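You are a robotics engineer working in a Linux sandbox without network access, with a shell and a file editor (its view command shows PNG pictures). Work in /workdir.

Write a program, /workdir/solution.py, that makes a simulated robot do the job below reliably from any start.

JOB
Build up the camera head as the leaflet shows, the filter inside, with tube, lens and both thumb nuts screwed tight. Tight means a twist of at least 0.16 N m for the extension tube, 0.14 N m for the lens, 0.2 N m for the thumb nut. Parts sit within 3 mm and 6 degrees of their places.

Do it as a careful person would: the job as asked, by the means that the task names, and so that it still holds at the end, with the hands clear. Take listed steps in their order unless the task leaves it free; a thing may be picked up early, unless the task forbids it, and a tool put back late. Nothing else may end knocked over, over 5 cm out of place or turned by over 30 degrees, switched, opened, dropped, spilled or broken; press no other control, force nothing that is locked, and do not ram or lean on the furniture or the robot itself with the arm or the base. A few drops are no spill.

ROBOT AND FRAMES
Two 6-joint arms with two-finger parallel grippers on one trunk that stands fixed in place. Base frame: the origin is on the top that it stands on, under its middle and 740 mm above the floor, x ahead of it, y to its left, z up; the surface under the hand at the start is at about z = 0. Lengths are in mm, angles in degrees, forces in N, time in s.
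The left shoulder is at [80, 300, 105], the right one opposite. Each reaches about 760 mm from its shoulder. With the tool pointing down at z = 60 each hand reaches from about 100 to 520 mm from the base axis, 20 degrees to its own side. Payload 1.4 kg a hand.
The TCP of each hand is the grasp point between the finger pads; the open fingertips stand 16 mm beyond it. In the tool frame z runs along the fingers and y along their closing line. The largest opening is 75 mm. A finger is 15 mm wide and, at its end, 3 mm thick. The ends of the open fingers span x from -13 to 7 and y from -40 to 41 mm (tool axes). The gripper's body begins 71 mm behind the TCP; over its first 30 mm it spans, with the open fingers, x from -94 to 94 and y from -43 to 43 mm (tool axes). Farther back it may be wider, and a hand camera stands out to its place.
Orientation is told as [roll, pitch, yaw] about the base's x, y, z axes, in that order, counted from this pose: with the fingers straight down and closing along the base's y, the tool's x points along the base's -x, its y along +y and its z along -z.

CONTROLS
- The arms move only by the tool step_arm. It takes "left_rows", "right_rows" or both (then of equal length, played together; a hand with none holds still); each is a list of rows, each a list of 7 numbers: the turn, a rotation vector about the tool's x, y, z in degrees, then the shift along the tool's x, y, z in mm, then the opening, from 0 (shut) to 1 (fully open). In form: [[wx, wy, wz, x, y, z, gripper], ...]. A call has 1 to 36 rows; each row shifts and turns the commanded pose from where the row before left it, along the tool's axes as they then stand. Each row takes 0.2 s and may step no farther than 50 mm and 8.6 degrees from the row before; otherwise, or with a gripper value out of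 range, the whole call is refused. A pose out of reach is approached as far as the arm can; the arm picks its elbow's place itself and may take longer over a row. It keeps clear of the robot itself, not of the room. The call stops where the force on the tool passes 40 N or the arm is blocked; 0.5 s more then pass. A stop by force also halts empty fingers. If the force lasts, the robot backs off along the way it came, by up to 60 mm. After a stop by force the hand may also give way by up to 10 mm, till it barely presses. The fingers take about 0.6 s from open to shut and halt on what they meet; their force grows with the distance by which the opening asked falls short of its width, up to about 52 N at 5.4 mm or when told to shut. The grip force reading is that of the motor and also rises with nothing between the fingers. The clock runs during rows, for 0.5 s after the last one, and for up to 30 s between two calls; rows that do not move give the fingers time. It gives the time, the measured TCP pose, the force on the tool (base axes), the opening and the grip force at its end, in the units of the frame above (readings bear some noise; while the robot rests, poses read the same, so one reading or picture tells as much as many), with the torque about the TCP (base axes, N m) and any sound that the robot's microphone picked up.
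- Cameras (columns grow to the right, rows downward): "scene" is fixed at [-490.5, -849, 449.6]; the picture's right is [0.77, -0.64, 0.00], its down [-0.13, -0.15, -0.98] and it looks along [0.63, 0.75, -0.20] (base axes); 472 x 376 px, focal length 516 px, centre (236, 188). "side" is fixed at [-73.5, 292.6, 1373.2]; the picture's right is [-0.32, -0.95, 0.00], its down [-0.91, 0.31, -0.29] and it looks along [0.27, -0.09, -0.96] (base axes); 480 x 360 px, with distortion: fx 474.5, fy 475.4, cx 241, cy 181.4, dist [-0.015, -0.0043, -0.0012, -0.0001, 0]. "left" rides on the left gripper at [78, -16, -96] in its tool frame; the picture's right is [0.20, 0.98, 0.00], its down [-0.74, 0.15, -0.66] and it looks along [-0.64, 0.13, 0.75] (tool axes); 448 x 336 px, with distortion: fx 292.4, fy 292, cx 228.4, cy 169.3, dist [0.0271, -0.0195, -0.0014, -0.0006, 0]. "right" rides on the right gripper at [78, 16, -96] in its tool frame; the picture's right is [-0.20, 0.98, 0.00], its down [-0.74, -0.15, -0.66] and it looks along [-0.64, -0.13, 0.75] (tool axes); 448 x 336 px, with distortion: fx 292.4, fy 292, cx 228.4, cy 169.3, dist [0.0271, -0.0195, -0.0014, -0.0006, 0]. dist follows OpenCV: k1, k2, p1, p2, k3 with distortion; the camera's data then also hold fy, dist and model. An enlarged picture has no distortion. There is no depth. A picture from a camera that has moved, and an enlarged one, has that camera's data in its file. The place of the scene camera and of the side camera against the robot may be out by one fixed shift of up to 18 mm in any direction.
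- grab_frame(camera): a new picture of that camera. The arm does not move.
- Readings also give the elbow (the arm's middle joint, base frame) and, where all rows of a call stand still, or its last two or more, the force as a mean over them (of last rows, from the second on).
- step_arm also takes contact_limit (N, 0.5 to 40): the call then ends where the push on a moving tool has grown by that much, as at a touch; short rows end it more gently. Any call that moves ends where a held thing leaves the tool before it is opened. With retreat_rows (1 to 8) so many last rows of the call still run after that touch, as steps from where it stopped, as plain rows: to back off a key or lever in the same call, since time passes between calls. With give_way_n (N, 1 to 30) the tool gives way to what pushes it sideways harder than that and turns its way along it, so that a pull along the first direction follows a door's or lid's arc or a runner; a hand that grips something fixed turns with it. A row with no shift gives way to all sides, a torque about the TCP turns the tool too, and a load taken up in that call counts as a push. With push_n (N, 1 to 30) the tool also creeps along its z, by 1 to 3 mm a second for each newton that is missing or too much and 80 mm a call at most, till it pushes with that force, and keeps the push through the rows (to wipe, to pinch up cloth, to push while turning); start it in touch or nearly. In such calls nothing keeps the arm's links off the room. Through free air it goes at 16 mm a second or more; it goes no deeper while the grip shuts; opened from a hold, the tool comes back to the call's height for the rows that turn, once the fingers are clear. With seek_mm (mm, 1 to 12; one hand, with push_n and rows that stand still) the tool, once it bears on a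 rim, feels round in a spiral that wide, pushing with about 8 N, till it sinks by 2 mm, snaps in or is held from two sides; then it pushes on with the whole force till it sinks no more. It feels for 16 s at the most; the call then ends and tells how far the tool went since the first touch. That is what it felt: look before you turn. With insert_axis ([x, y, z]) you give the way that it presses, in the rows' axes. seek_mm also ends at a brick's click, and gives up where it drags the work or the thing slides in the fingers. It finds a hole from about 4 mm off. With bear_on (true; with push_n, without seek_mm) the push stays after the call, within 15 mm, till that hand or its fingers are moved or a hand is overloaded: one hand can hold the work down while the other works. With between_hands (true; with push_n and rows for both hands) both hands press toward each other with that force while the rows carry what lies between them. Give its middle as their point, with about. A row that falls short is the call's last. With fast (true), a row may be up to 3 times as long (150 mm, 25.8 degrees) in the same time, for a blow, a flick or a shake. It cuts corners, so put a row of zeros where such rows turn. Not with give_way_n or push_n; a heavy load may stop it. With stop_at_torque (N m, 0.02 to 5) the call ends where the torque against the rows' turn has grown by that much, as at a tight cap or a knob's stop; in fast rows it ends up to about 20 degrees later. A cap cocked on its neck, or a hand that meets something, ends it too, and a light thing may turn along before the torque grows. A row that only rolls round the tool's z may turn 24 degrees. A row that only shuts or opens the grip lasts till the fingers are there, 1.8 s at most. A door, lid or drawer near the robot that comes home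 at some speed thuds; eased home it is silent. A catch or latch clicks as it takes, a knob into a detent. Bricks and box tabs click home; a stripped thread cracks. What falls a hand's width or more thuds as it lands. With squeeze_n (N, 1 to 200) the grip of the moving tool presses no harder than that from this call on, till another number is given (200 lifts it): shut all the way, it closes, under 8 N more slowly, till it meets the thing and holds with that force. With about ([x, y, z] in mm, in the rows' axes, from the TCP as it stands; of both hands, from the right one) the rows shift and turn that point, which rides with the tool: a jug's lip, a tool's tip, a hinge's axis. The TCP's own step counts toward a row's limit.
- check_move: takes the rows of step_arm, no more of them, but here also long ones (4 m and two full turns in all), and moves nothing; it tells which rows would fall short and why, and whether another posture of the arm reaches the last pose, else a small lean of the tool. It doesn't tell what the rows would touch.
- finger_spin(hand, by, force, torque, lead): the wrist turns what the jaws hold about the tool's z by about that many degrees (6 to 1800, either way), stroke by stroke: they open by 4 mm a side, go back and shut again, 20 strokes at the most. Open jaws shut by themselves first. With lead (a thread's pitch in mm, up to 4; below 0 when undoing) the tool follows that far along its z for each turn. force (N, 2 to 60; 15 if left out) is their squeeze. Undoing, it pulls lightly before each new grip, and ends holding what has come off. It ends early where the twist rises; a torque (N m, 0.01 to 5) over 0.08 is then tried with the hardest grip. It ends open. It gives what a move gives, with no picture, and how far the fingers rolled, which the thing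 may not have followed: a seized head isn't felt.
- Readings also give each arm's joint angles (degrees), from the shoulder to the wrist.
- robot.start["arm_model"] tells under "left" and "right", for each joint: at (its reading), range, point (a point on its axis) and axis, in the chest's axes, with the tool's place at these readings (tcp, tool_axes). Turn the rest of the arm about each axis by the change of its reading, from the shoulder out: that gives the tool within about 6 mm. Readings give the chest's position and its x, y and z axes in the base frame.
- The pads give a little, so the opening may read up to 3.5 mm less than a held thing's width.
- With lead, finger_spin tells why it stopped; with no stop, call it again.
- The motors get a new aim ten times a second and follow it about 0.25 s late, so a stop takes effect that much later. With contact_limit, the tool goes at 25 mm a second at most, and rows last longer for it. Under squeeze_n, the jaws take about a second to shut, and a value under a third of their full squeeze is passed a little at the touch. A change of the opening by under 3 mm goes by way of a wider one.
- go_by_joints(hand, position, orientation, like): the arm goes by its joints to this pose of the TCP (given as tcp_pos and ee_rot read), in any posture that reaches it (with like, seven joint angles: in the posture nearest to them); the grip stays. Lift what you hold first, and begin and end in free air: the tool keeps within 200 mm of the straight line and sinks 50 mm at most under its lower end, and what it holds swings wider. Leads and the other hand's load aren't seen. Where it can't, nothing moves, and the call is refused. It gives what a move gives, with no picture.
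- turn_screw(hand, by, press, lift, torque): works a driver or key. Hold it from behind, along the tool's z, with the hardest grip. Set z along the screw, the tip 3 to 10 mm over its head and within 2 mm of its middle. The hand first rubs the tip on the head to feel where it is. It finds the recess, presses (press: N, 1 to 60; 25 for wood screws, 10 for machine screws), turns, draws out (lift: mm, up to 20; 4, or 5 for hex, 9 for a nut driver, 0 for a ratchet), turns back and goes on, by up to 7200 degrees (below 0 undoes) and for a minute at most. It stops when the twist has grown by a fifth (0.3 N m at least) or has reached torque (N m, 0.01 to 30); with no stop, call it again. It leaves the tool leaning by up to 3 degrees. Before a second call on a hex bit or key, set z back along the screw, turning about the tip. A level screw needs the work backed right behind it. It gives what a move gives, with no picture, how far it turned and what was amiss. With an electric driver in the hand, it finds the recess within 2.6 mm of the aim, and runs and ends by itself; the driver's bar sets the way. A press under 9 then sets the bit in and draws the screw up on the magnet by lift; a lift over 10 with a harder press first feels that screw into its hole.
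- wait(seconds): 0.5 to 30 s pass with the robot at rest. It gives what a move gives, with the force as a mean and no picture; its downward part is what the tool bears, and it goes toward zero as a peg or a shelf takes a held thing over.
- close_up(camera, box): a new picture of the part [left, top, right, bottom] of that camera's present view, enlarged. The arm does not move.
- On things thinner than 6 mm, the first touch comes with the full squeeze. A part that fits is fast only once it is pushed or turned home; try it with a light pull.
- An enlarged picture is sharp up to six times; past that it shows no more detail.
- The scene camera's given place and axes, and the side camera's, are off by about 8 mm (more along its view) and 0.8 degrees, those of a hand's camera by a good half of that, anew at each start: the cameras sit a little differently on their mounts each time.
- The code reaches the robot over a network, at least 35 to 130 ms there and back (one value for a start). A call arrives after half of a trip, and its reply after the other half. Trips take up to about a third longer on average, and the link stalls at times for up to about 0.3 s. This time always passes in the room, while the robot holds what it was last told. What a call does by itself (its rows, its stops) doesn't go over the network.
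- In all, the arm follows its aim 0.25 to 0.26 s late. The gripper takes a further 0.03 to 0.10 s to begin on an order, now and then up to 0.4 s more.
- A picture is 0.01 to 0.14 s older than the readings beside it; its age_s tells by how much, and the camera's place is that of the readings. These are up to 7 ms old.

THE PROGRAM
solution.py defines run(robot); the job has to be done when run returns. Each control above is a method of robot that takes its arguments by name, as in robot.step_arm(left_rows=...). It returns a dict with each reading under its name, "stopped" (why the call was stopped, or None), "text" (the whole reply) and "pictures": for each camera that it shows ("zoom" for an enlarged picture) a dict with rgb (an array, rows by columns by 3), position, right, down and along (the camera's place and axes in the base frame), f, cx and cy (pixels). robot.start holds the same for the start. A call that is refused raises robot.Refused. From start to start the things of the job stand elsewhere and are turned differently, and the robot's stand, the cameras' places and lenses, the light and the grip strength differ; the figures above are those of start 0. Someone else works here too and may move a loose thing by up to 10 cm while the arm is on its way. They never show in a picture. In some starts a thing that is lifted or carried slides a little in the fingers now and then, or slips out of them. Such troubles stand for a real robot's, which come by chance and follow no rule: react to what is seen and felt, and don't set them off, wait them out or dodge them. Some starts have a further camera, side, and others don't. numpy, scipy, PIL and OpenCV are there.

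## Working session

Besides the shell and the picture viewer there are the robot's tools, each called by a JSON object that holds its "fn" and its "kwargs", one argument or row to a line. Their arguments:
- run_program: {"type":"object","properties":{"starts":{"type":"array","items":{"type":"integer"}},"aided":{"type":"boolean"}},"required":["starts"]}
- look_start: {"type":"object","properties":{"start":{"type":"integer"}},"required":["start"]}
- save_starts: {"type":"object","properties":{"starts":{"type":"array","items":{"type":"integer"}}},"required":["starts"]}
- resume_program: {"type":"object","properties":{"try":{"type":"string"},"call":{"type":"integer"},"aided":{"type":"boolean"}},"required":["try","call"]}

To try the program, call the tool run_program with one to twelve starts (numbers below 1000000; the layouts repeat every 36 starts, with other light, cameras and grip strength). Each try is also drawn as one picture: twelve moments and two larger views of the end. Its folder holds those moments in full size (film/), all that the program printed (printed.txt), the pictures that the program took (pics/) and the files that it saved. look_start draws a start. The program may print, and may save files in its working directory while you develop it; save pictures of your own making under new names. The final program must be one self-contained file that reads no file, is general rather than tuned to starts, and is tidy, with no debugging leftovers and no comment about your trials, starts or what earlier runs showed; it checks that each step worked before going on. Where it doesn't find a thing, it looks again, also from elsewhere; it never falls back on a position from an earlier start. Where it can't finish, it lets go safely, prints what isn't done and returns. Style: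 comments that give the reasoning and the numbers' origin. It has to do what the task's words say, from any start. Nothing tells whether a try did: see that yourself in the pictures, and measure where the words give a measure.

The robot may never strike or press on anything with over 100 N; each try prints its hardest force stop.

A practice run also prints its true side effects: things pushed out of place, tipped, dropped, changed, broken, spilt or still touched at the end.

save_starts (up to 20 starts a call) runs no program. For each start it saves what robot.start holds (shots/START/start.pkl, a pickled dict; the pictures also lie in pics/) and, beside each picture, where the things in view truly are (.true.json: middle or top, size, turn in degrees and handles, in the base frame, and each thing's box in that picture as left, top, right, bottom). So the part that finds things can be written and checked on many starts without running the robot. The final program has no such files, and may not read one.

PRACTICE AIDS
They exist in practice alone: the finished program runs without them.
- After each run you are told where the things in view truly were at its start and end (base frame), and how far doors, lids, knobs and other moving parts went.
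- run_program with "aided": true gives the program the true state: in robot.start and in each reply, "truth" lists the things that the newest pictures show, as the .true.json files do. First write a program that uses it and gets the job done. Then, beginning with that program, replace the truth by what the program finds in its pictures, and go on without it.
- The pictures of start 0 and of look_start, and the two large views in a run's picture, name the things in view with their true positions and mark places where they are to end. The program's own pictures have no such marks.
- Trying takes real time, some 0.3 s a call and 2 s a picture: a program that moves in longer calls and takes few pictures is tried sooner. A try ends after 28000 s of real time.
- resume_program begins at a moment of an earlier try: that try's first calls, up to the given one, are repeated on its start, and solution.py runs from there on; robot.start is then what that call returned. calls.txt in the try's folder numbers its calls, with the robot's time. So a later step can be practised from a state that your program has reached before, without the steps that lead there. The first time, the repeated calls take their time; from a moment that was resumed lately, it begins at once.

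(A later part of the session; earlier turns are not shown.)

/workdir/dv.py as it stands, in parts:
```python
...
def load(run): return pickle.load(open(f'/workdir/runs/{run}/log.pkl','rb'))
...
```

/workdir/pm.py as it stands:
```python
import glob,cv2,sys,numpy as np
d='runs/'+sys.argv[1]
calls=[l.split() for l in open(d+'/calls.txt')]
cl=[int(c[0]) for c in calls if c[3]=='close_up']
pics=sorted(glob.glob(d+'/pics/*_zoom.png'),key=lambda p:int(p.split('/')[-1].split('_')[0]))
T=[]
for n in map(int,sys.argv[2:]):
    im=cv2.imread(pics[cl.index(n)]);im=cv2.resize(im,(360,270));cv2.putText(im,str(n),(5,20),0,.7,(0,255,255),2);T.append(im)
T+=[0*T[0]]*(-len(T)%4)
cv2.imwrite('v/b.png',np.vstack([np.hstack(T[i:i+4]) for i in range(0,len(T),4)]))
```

{"fn": "run_program", "kwargs": {
  "starts": [823086,658433,977789,575863,229081,904115,803720,751412,632414,401927,346448,781500]
}}

```text
start 823086: the program ran to its end; ended at 1607 s after 648 calls; force stops 0; side effects: none; picture: runs/051_start823086/film.png
truly, at the start (base frame, mm): red filter middle [484.0, 25.0, 5.0], turned 92.0 degrees; ring light middle [256.0, -102.0, 8.0], turned 150.0 degrees; spacer middle [228.0, 21.0, 28.0], turned 130.0 degrees; spacer middle [347.0, 305.0, 28.0], turned -19.0 degrees; extension tube middle [114.0, 21.0, 9.0], turned 146.0 degrees; lens middle [223.0, 146.0, 19.0], turned 24.0 degrees; thumb nut middle [418.0, -6.0, 8.0], turned 23.0 degrees; thumb nut middle [323.0, -264.0, 8.0], turned -135.0 degrees; light rest middle [410.0, -270.0, 6.0], turned -90.0 degrees; optics board middle [370.0, 170.0, 11.0], turned -90.0 degrees; leaflet middle [660.0, -123.0, 133.0], turned -96.0 degrees; box of nitrile gloves middle [690.0, 480.0, 33.0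], turned -86.0 degrees
truly, at the end (base frame, mm): red filter middle [370.0, -50.0, 59.0], turned 112.0 degrees; ring light middle [370.0, -50.0, 116.0], turned -90.0 degrees; spacer middle [370.0, -106.0, 80.0], turned 178.0 degrees; spacer middle [371.0, 6.0, 80.0], turned -59.0 degrees; extension tube middle [370.0, -50.0, 65.0], turned 175.0 degrees; lens middle [370.0, -50.0, 88.0], turned 54.0 degrees; thumb nut middle [370.0, -106.0, 125.0], turned -8.0 degrees; thumb nut middle [370.0, 6.0, 125.0], turned -55.0 degrees; light rest middle [410.0, -270.0, 6.0], turned -90.0 degrees; optics board middle [370.0, 170.0, 11.0], turned -90.0 degrees

start 658433: the program ran to its end; ended at 1652 s after 693 calls; force stops 0; side effects: none; picture: runs/051_start658433/film.png
truly, at the start (base frame, mm): red filter middle [573.0, 213.0, 5.0], turned 160.0 degrees; ring light middle [267.0, -270.0, 14.0], turned -148.0 degrees; spacer middle [293.0, -16.0, 28.0], turned 175.0 degrees; spacer middle [449.0, 32.0, 28.0], turned -120.0 degrees; extension tube middle [214.0, 151.0, 9.0], turned -77.0 degrees; lens middle [412.0, 204.0, 25.0], turned 5.0 degrees; thumb nut middle [226.0, -129.0, 8.0], turned -149.0 degrees; thumb nut middle [389.0, 44.0, 8.0], turned -74.0 degrees; optics board middle [355.0, 216.0, 11.0], turned -104.0 degrees; light rest middle [324.0, -180.0, 6.0], turned -70.0 degrees; leaflet middle [610.0, -44.0, 133.0], turned -85.0 degrees; box of nitrile gloves middle [690.0, 480.0, 33.0], turned -86.0 degrees
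truly, at the end (base frame, mm): red filter middle [370.0, -50.0, 59.0], turned 127.0 degrees; ring light middle [370.0, -50.0, 116.0], turned -90.0 degrees; spacer middle [371.0, -106.0, 80.0], turned -144.0 degrees; spacer middle [371.0, 6.0, 80.0], turned -60.0 degrees; extension tube middle [370.0, -50.0, 65.0], turned -20.0 degrees; lens middle [370.0, -50.0, 88.0], turned -24.0 degrees; thumb nut middle [370.0, -106.0, 125.0], turned -97.0 degrees; thumb nut middle [370.0, 6.0, 125.0], turned 10.0 degrees; optics board middle [355.0, 216.0, 11.0], turned -104.0 degrees; light rest middle [324.0, -180.0, 6.0], turned -70.0 degrees

start 977789: the program ran to its end; ended at 1765 s after 790 calls; force stops 0; side effects: none; picture: runs/051_start977789/film.png
truly, at the start (base frame, mm): red filter middle [573.0, 213.0, 5.0], turned 160.0 degrees; ring light middle [267.0, -270.0, 14.0], turned -148.0 degrees; spacer middle [293.0, -16.0, 28.0], turned 175.0 degrees; spacer middle [449.0, 32.0, 28.0], turned -120.0 degrees; extension tube middle [214.0, 151.0, 9.0], turned -77.0 degrees; lens middle [412.0, 204.0, 25.0], turned 5.0 degrees; thumb nut middle [226.0, -129.0, 8.0], turned -149.0 degrees; thumb nut middle [389.0, 44.0, 8.0], turned -74.0 degrees; optics board middle [355.0, 216.0, 11.0], turned -104.0 degrees; light rest middle [324.0, -180.0, 6.0], turned -70.0 degrees; leaflet middle [610.0, -44.0, 133.0], turned -85.0 degrees; box of nitrile gloves middle [690.0, 480.0, 33.0], turned -86.0 degrees
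truly, at the end (base frame, mm): red filter middle [370.0, -50.0, 59.0], turned -32.0 degrees; ring light middle [370.0, -50.0, 116.0], turned -90.0 degrees; spacer middle [370.0, -106.0, 80.0], turned -145.0 degrees; spacer middle [371.0, 6.0, 80.0], turned -67.0 degrees; extension tube middle [370.0, -50.0, 65.0], turned -156.0 degrees; lens middle [370.0, -50.0, 88.0], turned -28.0 degrees; thumb nut middle [370.0, -106.0, 125.0], turned -149.0 degrees; thumb nut middle [370.0, 6.0, 125.0], turned 7.0 degrees; optics board middle [355.0, 216.0, 11.0], turned -104.0 degrees; light rest middle [324.0, -180.0, 6.0], turned -70.0 degrees
the ring light is not where it was; trying again

start 575863: the program ran to its end; ended at 1511 s after 627 calls; force stops 0; side effects: none; picture: runs/051_start575863/film.png
truly, at the start (base frame, mm): red filter middle [423.0, 39.0, 5.0], turned 172.0 degrees; ring light middle [374.0, -187.0, 15.0], turned -143.0 degrees; spacer middle [450.0, -90.0, 28.0], turned 97.0 degrees; spacer middle [342.0, 312.0, 7.0], turned 71.0 degrees; extension tube middle [210.0, 115.0, 9.0], turned 78.0 degrees; lens middle [254.0, -108.0, 19.0], turned -144.0 degrees; thumb nut middle [246.0, -27.0, 8.0], turned -138.0 degrees; thumb nut middle [253.0, -404.0, 8.0], turned -133.0 degrees; light rest middle [393.0, -250.0, 6.0], turned -106.0 degrees; optics board middle [417.0, 207.0, 11.0], turned -100.0 degrees; leaflet middle [629.0, -162.0, 133.0], turned -102.0 degrees; box of nitrile gloves middle [690.0, 480.0, 33.0], turned -86.0 degrees
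truly, at the end (base frame, mm): red filter middle [370.0, -50.0, 59.0], turned -157.0 degrees; ring light middle [370.0, -50.0, 116.0], turned -90.0 degrees; spacer middle [370.0, -106.0, 80.0], turned 96.0 degrees; spacer middle [370.0, 6.0, 80.0], turned -48.0 degrees; extension tube middle [370.0, -50.0, 65.0], turned 113.0 degrees; lens middle [370.0, -50.0, 88.0], turned -174.0 degrees; thumb nut middle [370.0, -106.0, 125.0], turned -121.0 degrees; thumb nut middle [370.0, 6.0, 125.0], turned -17.0 degrees; light rest middle [393.0, -250.0, 6.0], turned -106.0 degrees; optics board middle [417.0, 207.0, 11.0], turned -100.0 degrees

start 229081: the program ran to its end; ended at 1693 s after 679 calls; force stops 0; side effects: none; picture: runs/051_start229081/film.png
truly, at the start (base frame, mm): red filter middle [368.0, 76.0, 5.0], turned 81.0 degrees; ring light middle [252.0, -320.0, 17.0], turned -164.0 degrees; spacer middle [317.0, 92.0, 28.0], turned 136.0 degrees; spacer middle [256.0, 78.0, 28.0], turned 76.0 degrees; extension tube middle [224.0, -89.0, 9.0], turned -176.0 degrees; lens middle [169.0, 92.0, 19.0], turned 72.0 degrees; thumb nut middle [424.0, -98.0, 8.0], turned -118.0 degrees; thumb nut middle [281.0, 32.0, 8.0], turned -43.0 degrees; optics board middle [320.0, 220.0, 11.0], turned -90.0 degrees; light rest middle [295.0, -269.0, 6.0], turned -107.0 degrees; leaflet middle [606.0, -107.0, 133.0], turned -98.0 degrees; box of nitrile gloves middle [640.0, 530.0, 33.0], turned -86.0 degrees
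truly, at the end (base frame, mm): red filter middle [320.0, 0.0, 59.0], turned -131.0 degrees; ring light middle [320.0, 0.0, 116.0], turned 90.0 degrees; spacer middle [320.0, -56.0, 80.0], turned 178.0 degrees; spacer middle [320.0, 56.0, 80.0], turned 166.0 degrees; extension tube middle [320.0, 0.0, 65.0], turned -110.0 degrees; lens middle [320.0, 0.0, 88.0], turned 38.0 degrees; thumb nut middle [320.0, 56.0, 125.0], turned -108.0 degrees; thumb nut middle [320.0, -56.0, 125.0], turned -81.0 degrees; optics board middle [320.0, 220.0, 11.0], turned -90.0 degrees; light rest middle [295.0, -269.0, 6.0], turned -107.0 degrees
the lens is not where it was; trying again

start 904115: the program ran to its end; ended at 1519 s after 627 calls; force stops 0; side effects: none; picture: runs/051_start904115/film.png
truly, at the start (base frame, mm): red filter middle [460.0, 414.0, 5.0], turned 70.0 degrees; ring light middle [419.0, -45.0, 8.0], turned -159.0 degrees; spacer middle [263.0, 368.0, 28.0], turned -168.0 degrees; spacer middle [287.0, 287.0, 28.0], turned -162.0 degrees; extension tube middle [208.0, 239.0, 9.0], turned -176.0 degrees; lens middle [469.0, 358.0, 19.0], turned -154.0 degrees; thumb nut middle [499.0, 241.0, 8.0], turned 13.0 degrees; thumb nut middle [305.0, 57.0, 8.0], turned -48.0 degrees; optics board middle [370.0, 470.0, 11.0], turned -90.0 degrees; leaflet middle [662.0, 295.0, 133.0], turned -83.0 degrees; light rest middle [371.0, 30.0, 6.0], turned -97.0 degrees
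truly, at the end (base frame, mm): red filter middle [370.0, 250.0, 59.0], turned -141.0 degrees; ring light middle [370.0, 250.0, 116.0], turned -90.0 degrees; spacer middle [370.0, 306.0, 80.0], turned -176.0 degrees; spacer middle [370.0, 194.0, 80.0], turned 158.0 degrees; extension tube middle [370.0, 250.0, 65.0], turned -114.0 degrees; lens middle [370.0, 250.0, 88.0], turned -81.0 degrees; thumb nut middle [370.0, 194.0, 125.0], turned 25.0 degrees; thumb nut middle [370.0, 306.0, 125.0], turned 74.0 degrees; optics board middle [370.0, 470.0, 11.0], turned -90.0 degrees

start 803720: the program ran to its end; ended at 1588 s after 640 calls; force stops 0; side effects: none; picture: runs/051_start803720/film.png
truly, at the start (base frame, mm): red filter middle [134.0, 231.0, 5.0], turned 153.0 degrees; ring light middle [114.0, 149.0, 8.0], turned -15.0 degrees; spacer middle [209.0, 392.0, 28.0], turned 175.0 degrees; spacer middle [316.0, 559.0, 28.0], turned 156.0 degrees; extension tube middle [419.0, 445.0, 13.0], turned -36.0 degrees; lens middle [272.0, 248.0, 19.0], turned 69.0 degrees; thumb nut middle [319.0, 42.0, 8.0], turned -176.0 degrees; thumb nut middle [388.0, 99.0, 8.0], turned -21.0 degrees; optics board middle [344.0, 387.0, 11.0], turned -102.0 degrees; light rest middle [310.0, -70.0, 6.0], turned -90.0 degrees; leaflet middle [544.0, 51.0, 133.0], turned -88.0 degrees; box of nitrile gloves middle [590.0, 680.0, 33.0], turned -86.0 degrees
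truly, at the end (base frame, mm): red filter middle [270.0, 150.0, 59.0], turned 18.0 degrees; ring light middle [270.0, 150.0, 116.0], turned 90.0 degrees; spacer middle [270.0, 94.0, 80.0], turned 65.0 degrees; spacer middle [270.0, 206.0, 80.0], turned 120.0 degrees; extension tube middle [270.0, 150.0, 65.0], turned -125.0 degrees; lens middle [270.0, 150.0, 88.0], turned -170.0 degrees; thumb nut middle [270.0, 94.0, 125.0], turned 129.0 degrees; thumb nut middle [270.0, 206.0, 125.0], turned -103.0 degrees; optics board middle [344.0, 387.0, 11.0], turned -102.0 degrees; light rest middle [310.0, -70.0, 6.0], turned -90.0 degrees
the left arm fell short of a pose or met something; trying again

start 751412: the program ran to its end; ended at 1596 s after 635 calls; force stops 0; side effects: none; picture: runs/051_start751412/film.png
truly, at the start (base frame, mm): red filter middle [134.0, 231.0, 5.0], turned 153.0 degrees; ring light middle [114.0, 149.0, 8.0], turned -15.0 degrees; spacer middle [209.0, 392.0, 28.0], turned 175.0 degrees; spacer middle [316.0, 559.0, 28.0], turned 156.0 degrees; extension tube middle [419.0, 445.0, 13.0], turned -36.0 degrees; lens middle [272.0, 248.0, 19.0], turned 69.0 degrees; thumb nut middle [319.0, 42.0, 8.0], turned -176.0 degrees; thumb nut middle [388.0, 99.0, 8.0], turned -21.0 degrees; optics board middle [344.0, 387.0, 11.0], turned -102.0 degrees; light rest middle [310.0, -70.0, 6.0], turned -90.0 degrees; leaflet middle [544.0, 51.0, 133.0], turned -88.0 degrees; box of nitrile gloves middle [590.0, 680.0, 33.0], turned -86.0 degrees
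truly, at the end (base frame, mm): red filter middle [270.0, 150.0, 59.0], turned -143.0 degrees; ring light middle [270.0, 150.0, 116.0], turned 90.0 degrees; spacer middle [270.0, 94.0, 80.0], turned 49.0 degrees; spacer middle [271.0, 206.0, 80.0], turned 118.0 degrees; extension tube middle [270.0, 150.0, 65.0], turned -118.0 degrees; lens middle [270.0, 150.0, 88.0], turned 179.0 degrees; thumb nut middle [270.0, 94.0, 125.0], turned 12.0 degrees; thumb nut middle [270.0, 206.0, 125.0], turned -114.0 degrees; optics board middle [344.0, 387.0, 11.0], turned -102.0 degrees
the spacer does not show where it was put; trying again

start 632414: the program ran to its end; ended at 1710 s after 681 calls; force stops 0; side effects: none; picture: runs/051_start632414/film.png
truly, at the start (base frame, mm): red filter middle [347.0, -135.0, 5.0], turned 41.0 degrees; ring light middle [207.0, -416.0, 8.0], turned -51.0 degrees; spacer middle [413.0, 107.0, 34.0], turned 140.0 degrees; spacer middle [260.0, -8.0, 28.0], turned -13.0 degrees; extension tube middle [430.0, -145.0, 9.0], turned -80.0 degrees; lens middle [491.0, 257.0, 19.0], turned -115.0 degrees; thumb nut middle [207.0, 102.0, 8.0], turned -70.0 degrees; thumb nut middle [213.0, -374.0, 8.0], turned -150.0 degrees; light rest middle [410.0, -270.0, 6.0], turned -90.0 degrees; optics board middle [370.0, 170.0, 11.0], turned -90.0 degrees; box of nitrile gloves middle [690.0, 480.0, 33.0], turned -86.0 degrees; leaflet middle [667.0, 11.0, 133.0], turned -95.0 degrees
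truly, at the end (base frame, mm): red filter middle [370.0, -50.0, 59.0], turned -158.0 degrees; ring light middle [370.0, -50.0, 116.0], turned 90.0 degrees; spacer middle [371.0, 6.0, 80.0], turned 92.0 degrees; spacer middle [370.0, -106.0, 80.0], turned 27.0 degrees; extension tube middle [370.0, -50.0, 65.0], turned 56.0 degrees; lens middle [370.0, -50.0, 88.0], turned -69.0 degrees; thumb nut middle [370.0, -106.0, 125.0], turned -68.0 degrees; thumb nut middle [370.0, 6.0, 125.0], turned -178.0 degrees; light rest middle [410.0, -270.0, 6.0], turned -90.0 degrees; optics board middle [370.0, 170.0, 11.0], turned -90.0 degrees
the filter is not where it was; trying again

start 401927: the program ran to its end; ended at 1572 s after 678 calls; force stops 0; side effects: none; picture: runs/051_start401927/film.png
truly, at the start (base frame, mm): red filter middle [157.0, 187.0, 5.0], turned -102.0 degrees; ring light middle [233.0, -19.0, 8.0], turned -62.0 degrees; spacer middle [486.0, 186.0, 28.0], turned 57.0 degrees; spacer middle [282.0, 89.0, 28.0], turned 6.0 degrees; extension tube middle [222.0, 295.0, 9.0], turned 134.0 degrees; lens middle [494.0, 135.0, 19.0], turned -2.0 degrees; thumb nut middle [369.0, -42.0, 8.0], turned -95.0 degrees; thumb nut middle [457.0, 40.0, 8.0], turned 107.0 degrees; optics board middle [370.0, 320.0, 11.0], turned -90.0 degrees; light rest middle [410.0, -120.0, 6.0], turned -90.0 degrees; leaflet middle [637.0, 69.0, 133.0], turned -91.0 degrees
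truly, at the end (base frame, mm): red filter middle [370.0, 100.0, 59.0], turned 167.0 degrees; ring light middle [370.0, 100.0, 116.0], turned -90.0 degrees; spacer middle [370.0, 156.0, 80.0], turned -36.0 degrees; spacer middle [370.0, 44.0, 80.0], turned -33.0 degrees; extension tube middle [370.0, 100.0, 65.0], turned 12.0 degrees; lens middle [370.0, 100.0, 88.0], turned 23.0 degrees; thumb nut middle [370.0, 44.0, 125.0], turned -117.0 degrees; thumb nut middle [370.0, 156.0, 125.0], turned 28.0 degrees; optics board middle [370.0, 320.0, 11.0], turned -90.0 degrees; light rest middle [410.0, -120.0, 6.0], turned -90.0 degrees
the ring light is not where it was; trying again

start 346448: the program ran to its end; ended at 1722 s after 691 calls; force stops 0; side effects: none; picture: runs/051_start346448/film.png
truly, at the start (base frame, mm): red filter middle [134.0, 231.0, 5.0], turned 153.0 degrees; ring light middle [114.0, 149.0, 8.0], turned -15.0 degrees; spacer middle [209.0, 392.0, 28.0], turned 175.0 degrees; spacer middle [316.0, 559.0, 28.0], turned 156.0 degrees; extension tube middle [419.0, 445.0, 13.0], turned -36.0 degrees; lens middle [272.0, 248.0, 19.0], turned 69.0 degrees; thumb nut middle [319.0, 42.0, 8.0], turned -176.0 degrees; thumb nut middle [388.0, 99.0, 8.0], turned -21.0 degrees; optics board middle [344.0, 387.0, 11.0], turned -102.0 degrees; light rest middle [310.0, -70.0, 6.0], turned -90.0 degrees; leaflet middle [544.0, 51.0, 133.0], turned -88.0 degrees; box of nitrile gloves middle [590.0, 680.0, 33.0], turned -86.0 degrees
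truly, at the end (base frame, mm): red filter middle [270.0, 150.0, 59.0], turned 0.0 degrees; ring light middle [270.0, 150.0, 116.0], turned -90.0 degrees; spacer middle [270.0, 94.0, 80.0], turned 53.0 degrees; spacer middle [271.0, 206.0, 80.0], turned 118.0 degrees; extension tube middle [270.0, 150.0, 65.0], turned -120.0 degrees; lens middle [270.0, 150.0, 88.0], turned 179.0 degrees; thumb nut middle [270.0, 94.0, 125.0], turned 15.0 degrees; thumb nut middle [270.0, 206.0, 125.0], turned 40.0 degrees; optics board middle [344.0, 387.0, 11.0], turned -102.0 degrees
the filter is not where it was; trying again
the left arm stopped in row 17 (left hand): the held thing left the tool; the commanded pose is now the measured one; trying again

start 781500: the program ran to its end; ended at 1575 s after 685 calls; force stops 0; side effects: none; picture: runs/051_start781500/film.png
truly, at the start (base frame, mm): red filter middle [316.0, 55.0, 5.0], turned -1.0 degrees; ring light middle [389.0, -43.0, 8.0], turned -21.0 degrees; spacer middle [498.0, 306.0, 28.0], turned -56.0 degrees; spacer middle [517.0, 44.0, 28.0], turned 154.0 degrees; extension tube middle [464.0, 137.0, 9.0], turned 34.0 degrees; lens middle [297.0, 160.0, 19.0], turned -35.0 degrees; thumb nut middle [235.0, -123.0, 8.0], turned -124.0 degrees; thumb nut middle [333.0, -178.0, 8.0], turned -169.0 degrees; optics board middle [370.0, 270.0, 11.0], turned -90.0 degrees; light rest middle [410.0, -170.0, 6.0], turned -90.0 degrees; leaflet middle [662.0, 113.0, 133.0], turned -97.0 degrees; box of nitrile gloves middle [690.0, 580.0, 33.0], turned -86.0 degrees
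truly, at the end (base frame, mm): red filter middle [370.0, 50.0, 59.0], turned -12.0 degrees; ring light middle [370.0, 50.0, 116.0], turned -90.0 degrees; spacer middle [371.0, 106.0, 80.0], turned -95.0 degrees; spacer middle [370.0, -6.0, 80.0], turned 175.0 degrees; extension tube middle [370.0, 50.0, 65.0], turned -85.0 degrees; lens middle [370.0, 50.0, 88.0], turned -95.0 degrees; thumb nut middle [370.0, 106.0, 125.0], turned 159.0 degrees; thumb nut middle [370.0, -6.0, 125.0], turned -105.0 degrees; optics board middle [370.0, 270.0, 11.0], turned -90.0 degrees; light rest middle [410.0, -170.0, 6.0], turned -90.0 degrees
```

```bash
cd /workdir; cat > tl.py <<'E'
import glob,json,sys,numpy as np
d='runs/'+sys.argv[1];lo,hi=map(int,sys.argv[2].split(':'))
calls=[l.split() for l in open(d+'/calls.txt')]
pics=iter(sorted(glob.glob(d+'/pics/*_zoom.json'),key=lambda p:int(p.split('/')[-1].split('_')[0])))
o='';last=None;t0=0
for c in calls:
    n,t=int(c[0]),float(c[1])
    j=json.load(open(next(pics))) if c[3]=='close_up' else None
    if lo<=n<=hi:
        if j:
            p=np.array(j['position'])
            if last is None or np.linalg.norm((p-last)[:2])>25: o+=f"\n{n} {t:.0f}s {p.round().astype(int).tolist()} "
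            last=p;o+='P'
        else: o+={'step_arm':'S' if t-t0>4 else '.','go_by_joints':'j'}.get(c[3],'?')
    t0=t
print(o)
E
for s in 803720 751412 346448; do echo "== $s"; python3 tl.py 051_start$s 95:520 | cut -c1-110; done
```

```text
== 803720

95 216s [256, 71, 180] PPSjSj..SjS.
107 257s [262, 32, 275] PS.jS
112 283s [118, 210, 188] P.P.P....S
122 298s [159, -15, 167] P...P..P.SjS
134 324s [120, -44, 166] P.P.P...S
143 341s [260, 231, 201] PP..PP...P..P.S.jS
161 376s [342, 421, 164] P.P.P...S
170 391s [242, 252, 178] PPS.....PP...P..P.SjS
191 430s [261, 267, 180] PP.P.S.S.S.
202 456s [330, 251, 136] P.S.S.S.P.S.S.S.P.S.S.S.P.S.S.S.Pj.............
249 572s [260, 266, 134] PP.SjS
255 590s [295, 192, 188] P.P.P....SSPPS.PP..P..P.S.jS
283 654s [192, 190, 243] PP.P.SSSSS.
294 701s [296, 236, 197] PSSSSSS.PSS.
306 763s [227, 228, 196] Pj.........
317 776s [194, 190, 195] PP.SjS
323 792s [184, 283, 164] P.P.P....S
333 810s [181, 158, 270] PP......PP........PP.........P..P.SjS
370 864s [202, 544, 155] P.P.P.....S
381 881s [174, 272, 259] PP......PP.........P..P.SjS
408 927s [57, 156, 180] P.P..P......S
421 947s [283, 92, 279] PPS...PP......P..P..jS
443 982s [220, 73, 144] P.P...P........
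458 1002s [187, 154, 250] PP......PP....P..P.SjSPP.P.SSSSS.
491 1083s [313, 184, 228] PSSSSSS.PSSSSSS.PSSSSSS.PSSSS.
== 751412
.
96 226s [261, 68, 171] PPSjS
101 247s [116, 213, 188] P.P..P....S
112 267s [162, -15, 164] PS..P..P.SjS.
125 301s [261, 30, 160] P.P.P.....S
136 319s [261, 232, 199] PP.PP....P..P.SjS
153 350s [340, 430, 164] P.P.P...S
162 364s [245, 250, 177] PPS.PP...P..P.SjSPP.P.S.S.S.
190 427s [330, 249, 133] P.S.S.S.P.S.S.S.P.S.S.S.P.S.S.S.Pj............
236 549s [262, 264, 134] PP.SjS
242 566s [295, 191, 188] P.P..P.....SSPPS..PP..P..P.S.jS
273 633s [196, 190, 242] PP.P.SSSSS.
284 680s [297, 235, 195] PSSSSSS.PSS.
296 742s [232, 227, 195] Pj..........
308 756s [196, 189, 195] PP.SjS
314 772s [184, 284, 164] P.P.P.....S
325 791s [182, 156, 270] PP..PP..........P..P..SjS
350 829s [145, 88, 245] PPSjS
355 843s [204, 545, 156] P.P.P....S
365 858s [176, 273, 259] PP........PP.........P..P.SjS
394 907s [58, 155, 179] P.P.P....S
404 925s [284, 94, 276] PPS...PP......................P..P..jS.
443 984s [337, 64, 188] P.P.P.....SS
455 1012s [281, 67, 293] PP........PP.....P..P..jS
480 1049s [194, 148, 276] PP.P.SSSSS.
491 1098s [310, 184, 227] PSSSSSS.PSSSSSS.PSSSSSS.PSSSS.
== 346448

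95 217s [247, 87, 191] PPSjS
100 240s [107, 206, 187] P..SjS.
107 259s [258, 39, 264] PS.j.
112 272s [240, 273, 447] P.
114 275s [191, 172, 449] P.
116 277s [96, 119, 446] P.
118 280s [-16, 133, 447] PSj.
122 287s [240, -273, 448] P.
124 290s [192, -174, 446] P.
126 292s [96, -120, 444] P.
128 295s [-13, -132, 448] PSjS
132 306s [109, 269, 217] PPSjS
137 318s [168, 169, 164] P.P.P...S.
147 337s [258, 227, 200] PP...PP...P..P.S.jS
166 371s [336, 428, 168] P.P..P...S
176 388s [241, 252, 179] PPS...PP..P..P.SjSPP.P.S.S.S.
205 452s [329, 250, 135] P.S.S.S.P.S.S.S.P.S.S.S.P.S.S.S.P...
241 563s [201, 242, 135] Pj.............
256 580s [260, 265, 135] PP.S.jS
263 599s [293, 190, 188] P.P.P.....SSPPS...PP...P..P.S.jS
295 668s [192, 192, 243] PP.P.SSSSS.
306 718s [295, 236, 196] PSSSSSS.PSS.
318 780s [229, 229, 195] Pj..........
330 795s [192, 188, 196] PP.SjS
336 811s [181, 282, 165] P.P.P.....S
347 830s [177, 157, 272] PP....PP..PP.........P..P.SjS
376 878s [201, 545, 154] P.P.P.....S
387 895s [174, 272, 260] PP..PP......PP........PP.........P..P.SjS
428 954s [53, 153, 180] P.P.P....Sj..SjS
444 984s [73, 74, 313] PSj.
448 991s [243, 277, 447] P.
450 994s [189, 173, 446] P.
452 996s [96, 121, 446] P.
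454 999s [-14, 132, 448] PSj.
458 1005s [243, -275, 446] P.
460 1008s [191, -174, 447] P.
462 1010s [94, -121, 448] P.
464 1013s [-14, -131, 446] PSjS
468 1026s [32, 182, 194] PPSjS
473 1042s [66, 92, 135] P.P.P.....S
484 1062s [242, 257, 235] PPSPP......P..P.SjS.
504 1104s [334, 64, 190] P.P..P....SS
516 1132s [279, 67, 292] PP..P
```

```bash
cd /workdir; sed -n 88,113p runs/051_start803720/calls.txt; python3 pm.py 051_start751412 $(awk '$4=="close_up" && $1>=325 && $1<=352 {print $1}' runs/051_start751412/calls.txt); cp v/b.png v/b1.png; python3 pm.py 051_start346448 428 430 432 444 468 469 473 475; cp v/b.png v/b2.png; cat > probe.py <<'E'
def run(robot):
    s=robot.start
    print(s['text'][:2500])
E
```

```text
88 206.8 s step_arm
89 206.9 s close_up
90 207.9 s close_up
91 210.9 s step_arm
92 211.0 s close_up
93 212.8 s close_up
94 216.3 s step_arm
95 216.4 s close_up
96 217.9 s close_up
97 222.0 s step_arm
98 222.8 s go_by_joints
99 237.2 s step_arm
100 238.0 s go_by_joints
101 238.9 s step_arm
102 241.1 s step_arm
103 245.9 s step_arm
104 246.7 s go_by_joints
105 254.6 s step_arm
106 257.0 s step_arm
107 257.1 s close_up
108 265.1 s step_arm
109 267.5 s step_arm
110 268.3 s go_by_joints
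111 282.6 s step_arm
112 282.7 s close_up
113 284.8 s step_arm
```

View /workdir/v/b1.png

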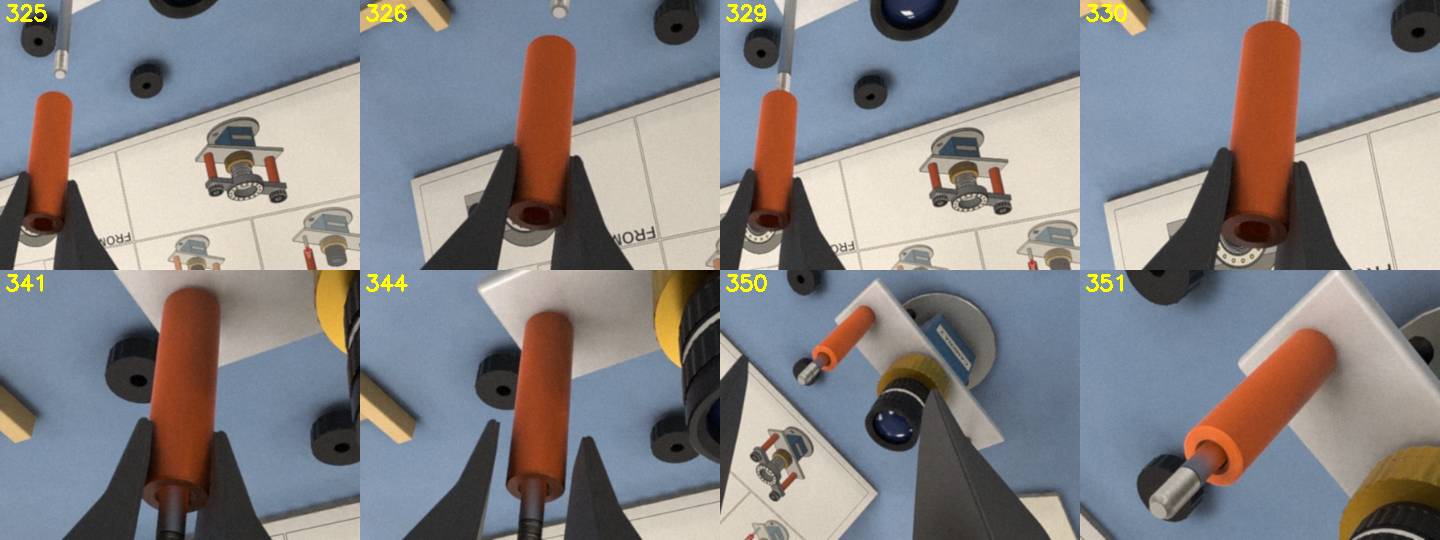

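View /workdir/v/b2.png

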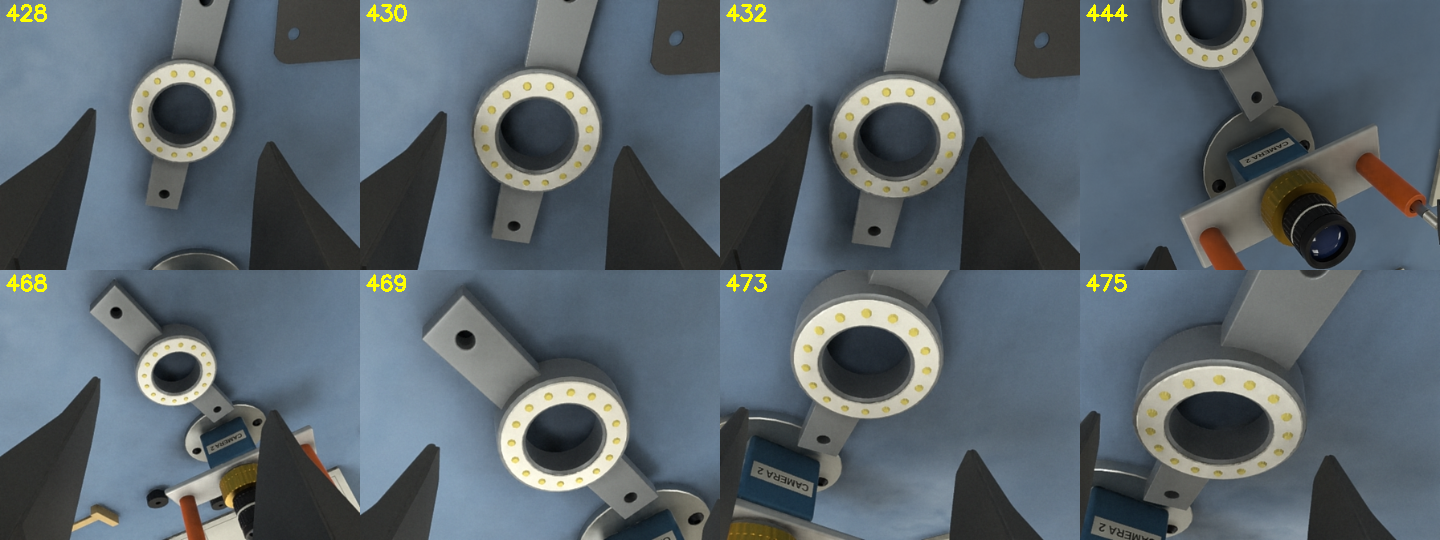

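```bash
cd /workdir; cp probe.py solution.py
```

```text
(no output)
```

{"fn": "resume_program", "kwargs": {
  "try": "051_start803720",
  "call": 99
}}

```text
start 803720: the program ran to its end; ended at 237 s after 0 calls; force stops 0; side effects: none; picture: runs/052_start803720/film.png
truly, at the start (base frame, mm): red filter middle [134.0, 231.0, 5.0], turned 153.0 degrees; ring light middle [114.0, 149.0, 8.0], turned -15.0 degrees; spacer middle [209.0, 392.0, 28.0], turned 175.0 degrees; spacer middle [316.0, 559.0, 28.0], turned 156.0 degrees; extension tube middle [419.0, 445.0, 13.0], turned -36.0 degrees; lens middle [272.0, 248.0, 19.0], turned 69.0 degrees; thumb nut middle [319.0, 42.0, 8.0], turned -176.0 degrees; thumb nut middle [388.0, 99.0, 8.0], turned -21.0 degrees; optics board middle [344.0, 387.0, 11.0], turned -102.0 degrees; light rest middle [310.0, -70.0, 6.0], turned -90.0 degrees; leaflet middle [544.0, 51.0, 133.0], turned -88.0 degrees; box of nitrile gloves middle [590.0, 680.0, 33.0], turned -86.0 degrees
truly, at the end (base frame, mm): red filter middle [134.0, 231.0, 5.0], turned 153.0 degrees; ring light middle [114.0, 149.0, 8.0], turned -15.0 degrees; spacer middle [209.0, 392.0, 28.0], turned 175.0 degrees; spacer middle [316.0, 559.0, 28.0], turned 156.0 degrees; extension tube middle [419.0, 445.0, 13.0], turned -36.0 degrees; lens middle [272.0, 248.0, 19.0], turned 69.0 degrees; thumb nut middle [319.0, 42.0, 8.0], turned -176.0 degrees; thumb nut middle [388.0, 99.0, 8.0], turned -21.0 degrees; optics board middle [344.0, 387.0, 11.0], turned -102.0 degrees; light rest middle [310.0, -70.0, 6.0], turned -90.0 degrees; leaflet middle [544.0, 51.0, 133.0], turned -88.0 degrees
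clock: 237.2
left_tcp_pos: [140.6, 233.3, 69.9]
left_ee_rot: [-0.1, 25.5, 24.0]
left_force: [1.3, 1.7, 0.6]
left_torque: [0.09, -0.01, -0.01]
left_finger_gap: 31.0
left_grip_force: 0.1
left_joint angles: [6.6, -9.1, 0.0, 135.4, 76.0, 77.2, 28.1]
left_elbow: [38.1, 301.8, 366.2]
left hand out of reach, approached as far as the arm can: row 20 (row 20: the arm would meet the robot's body; short by 5.0 mm and 2.0 degrees)
right_tcp_pos: [254.2, -346.4, 359.8]
right_ee_rot: [45.0, 6.9, -120.2]
right_force: [2.1, 1.6, -0.6]
right_torque: [-0.03, -0.04, 0.04]
right_finger_gap: 74.9
right_grip_force: 0.0
right_joint angles: [-30.3, -34.8, 0.0, 85.5, 84.1, 85.0, 94.8]
right_elbow: [-53.1, -234.0, 321.9]
left joints allow a turn about the tool's z of: [30.0, -50.0]
chest position: [-0.1, -0.1, 105.0]
chest axes: [[1.0, 0.0, 0.0], [0.0, 1.0, 0.0], [0.0, 0.0, 1.0]]
```

```bash
cd /workdir; cp final_5.py solution.py
```

```text
(no output)
```

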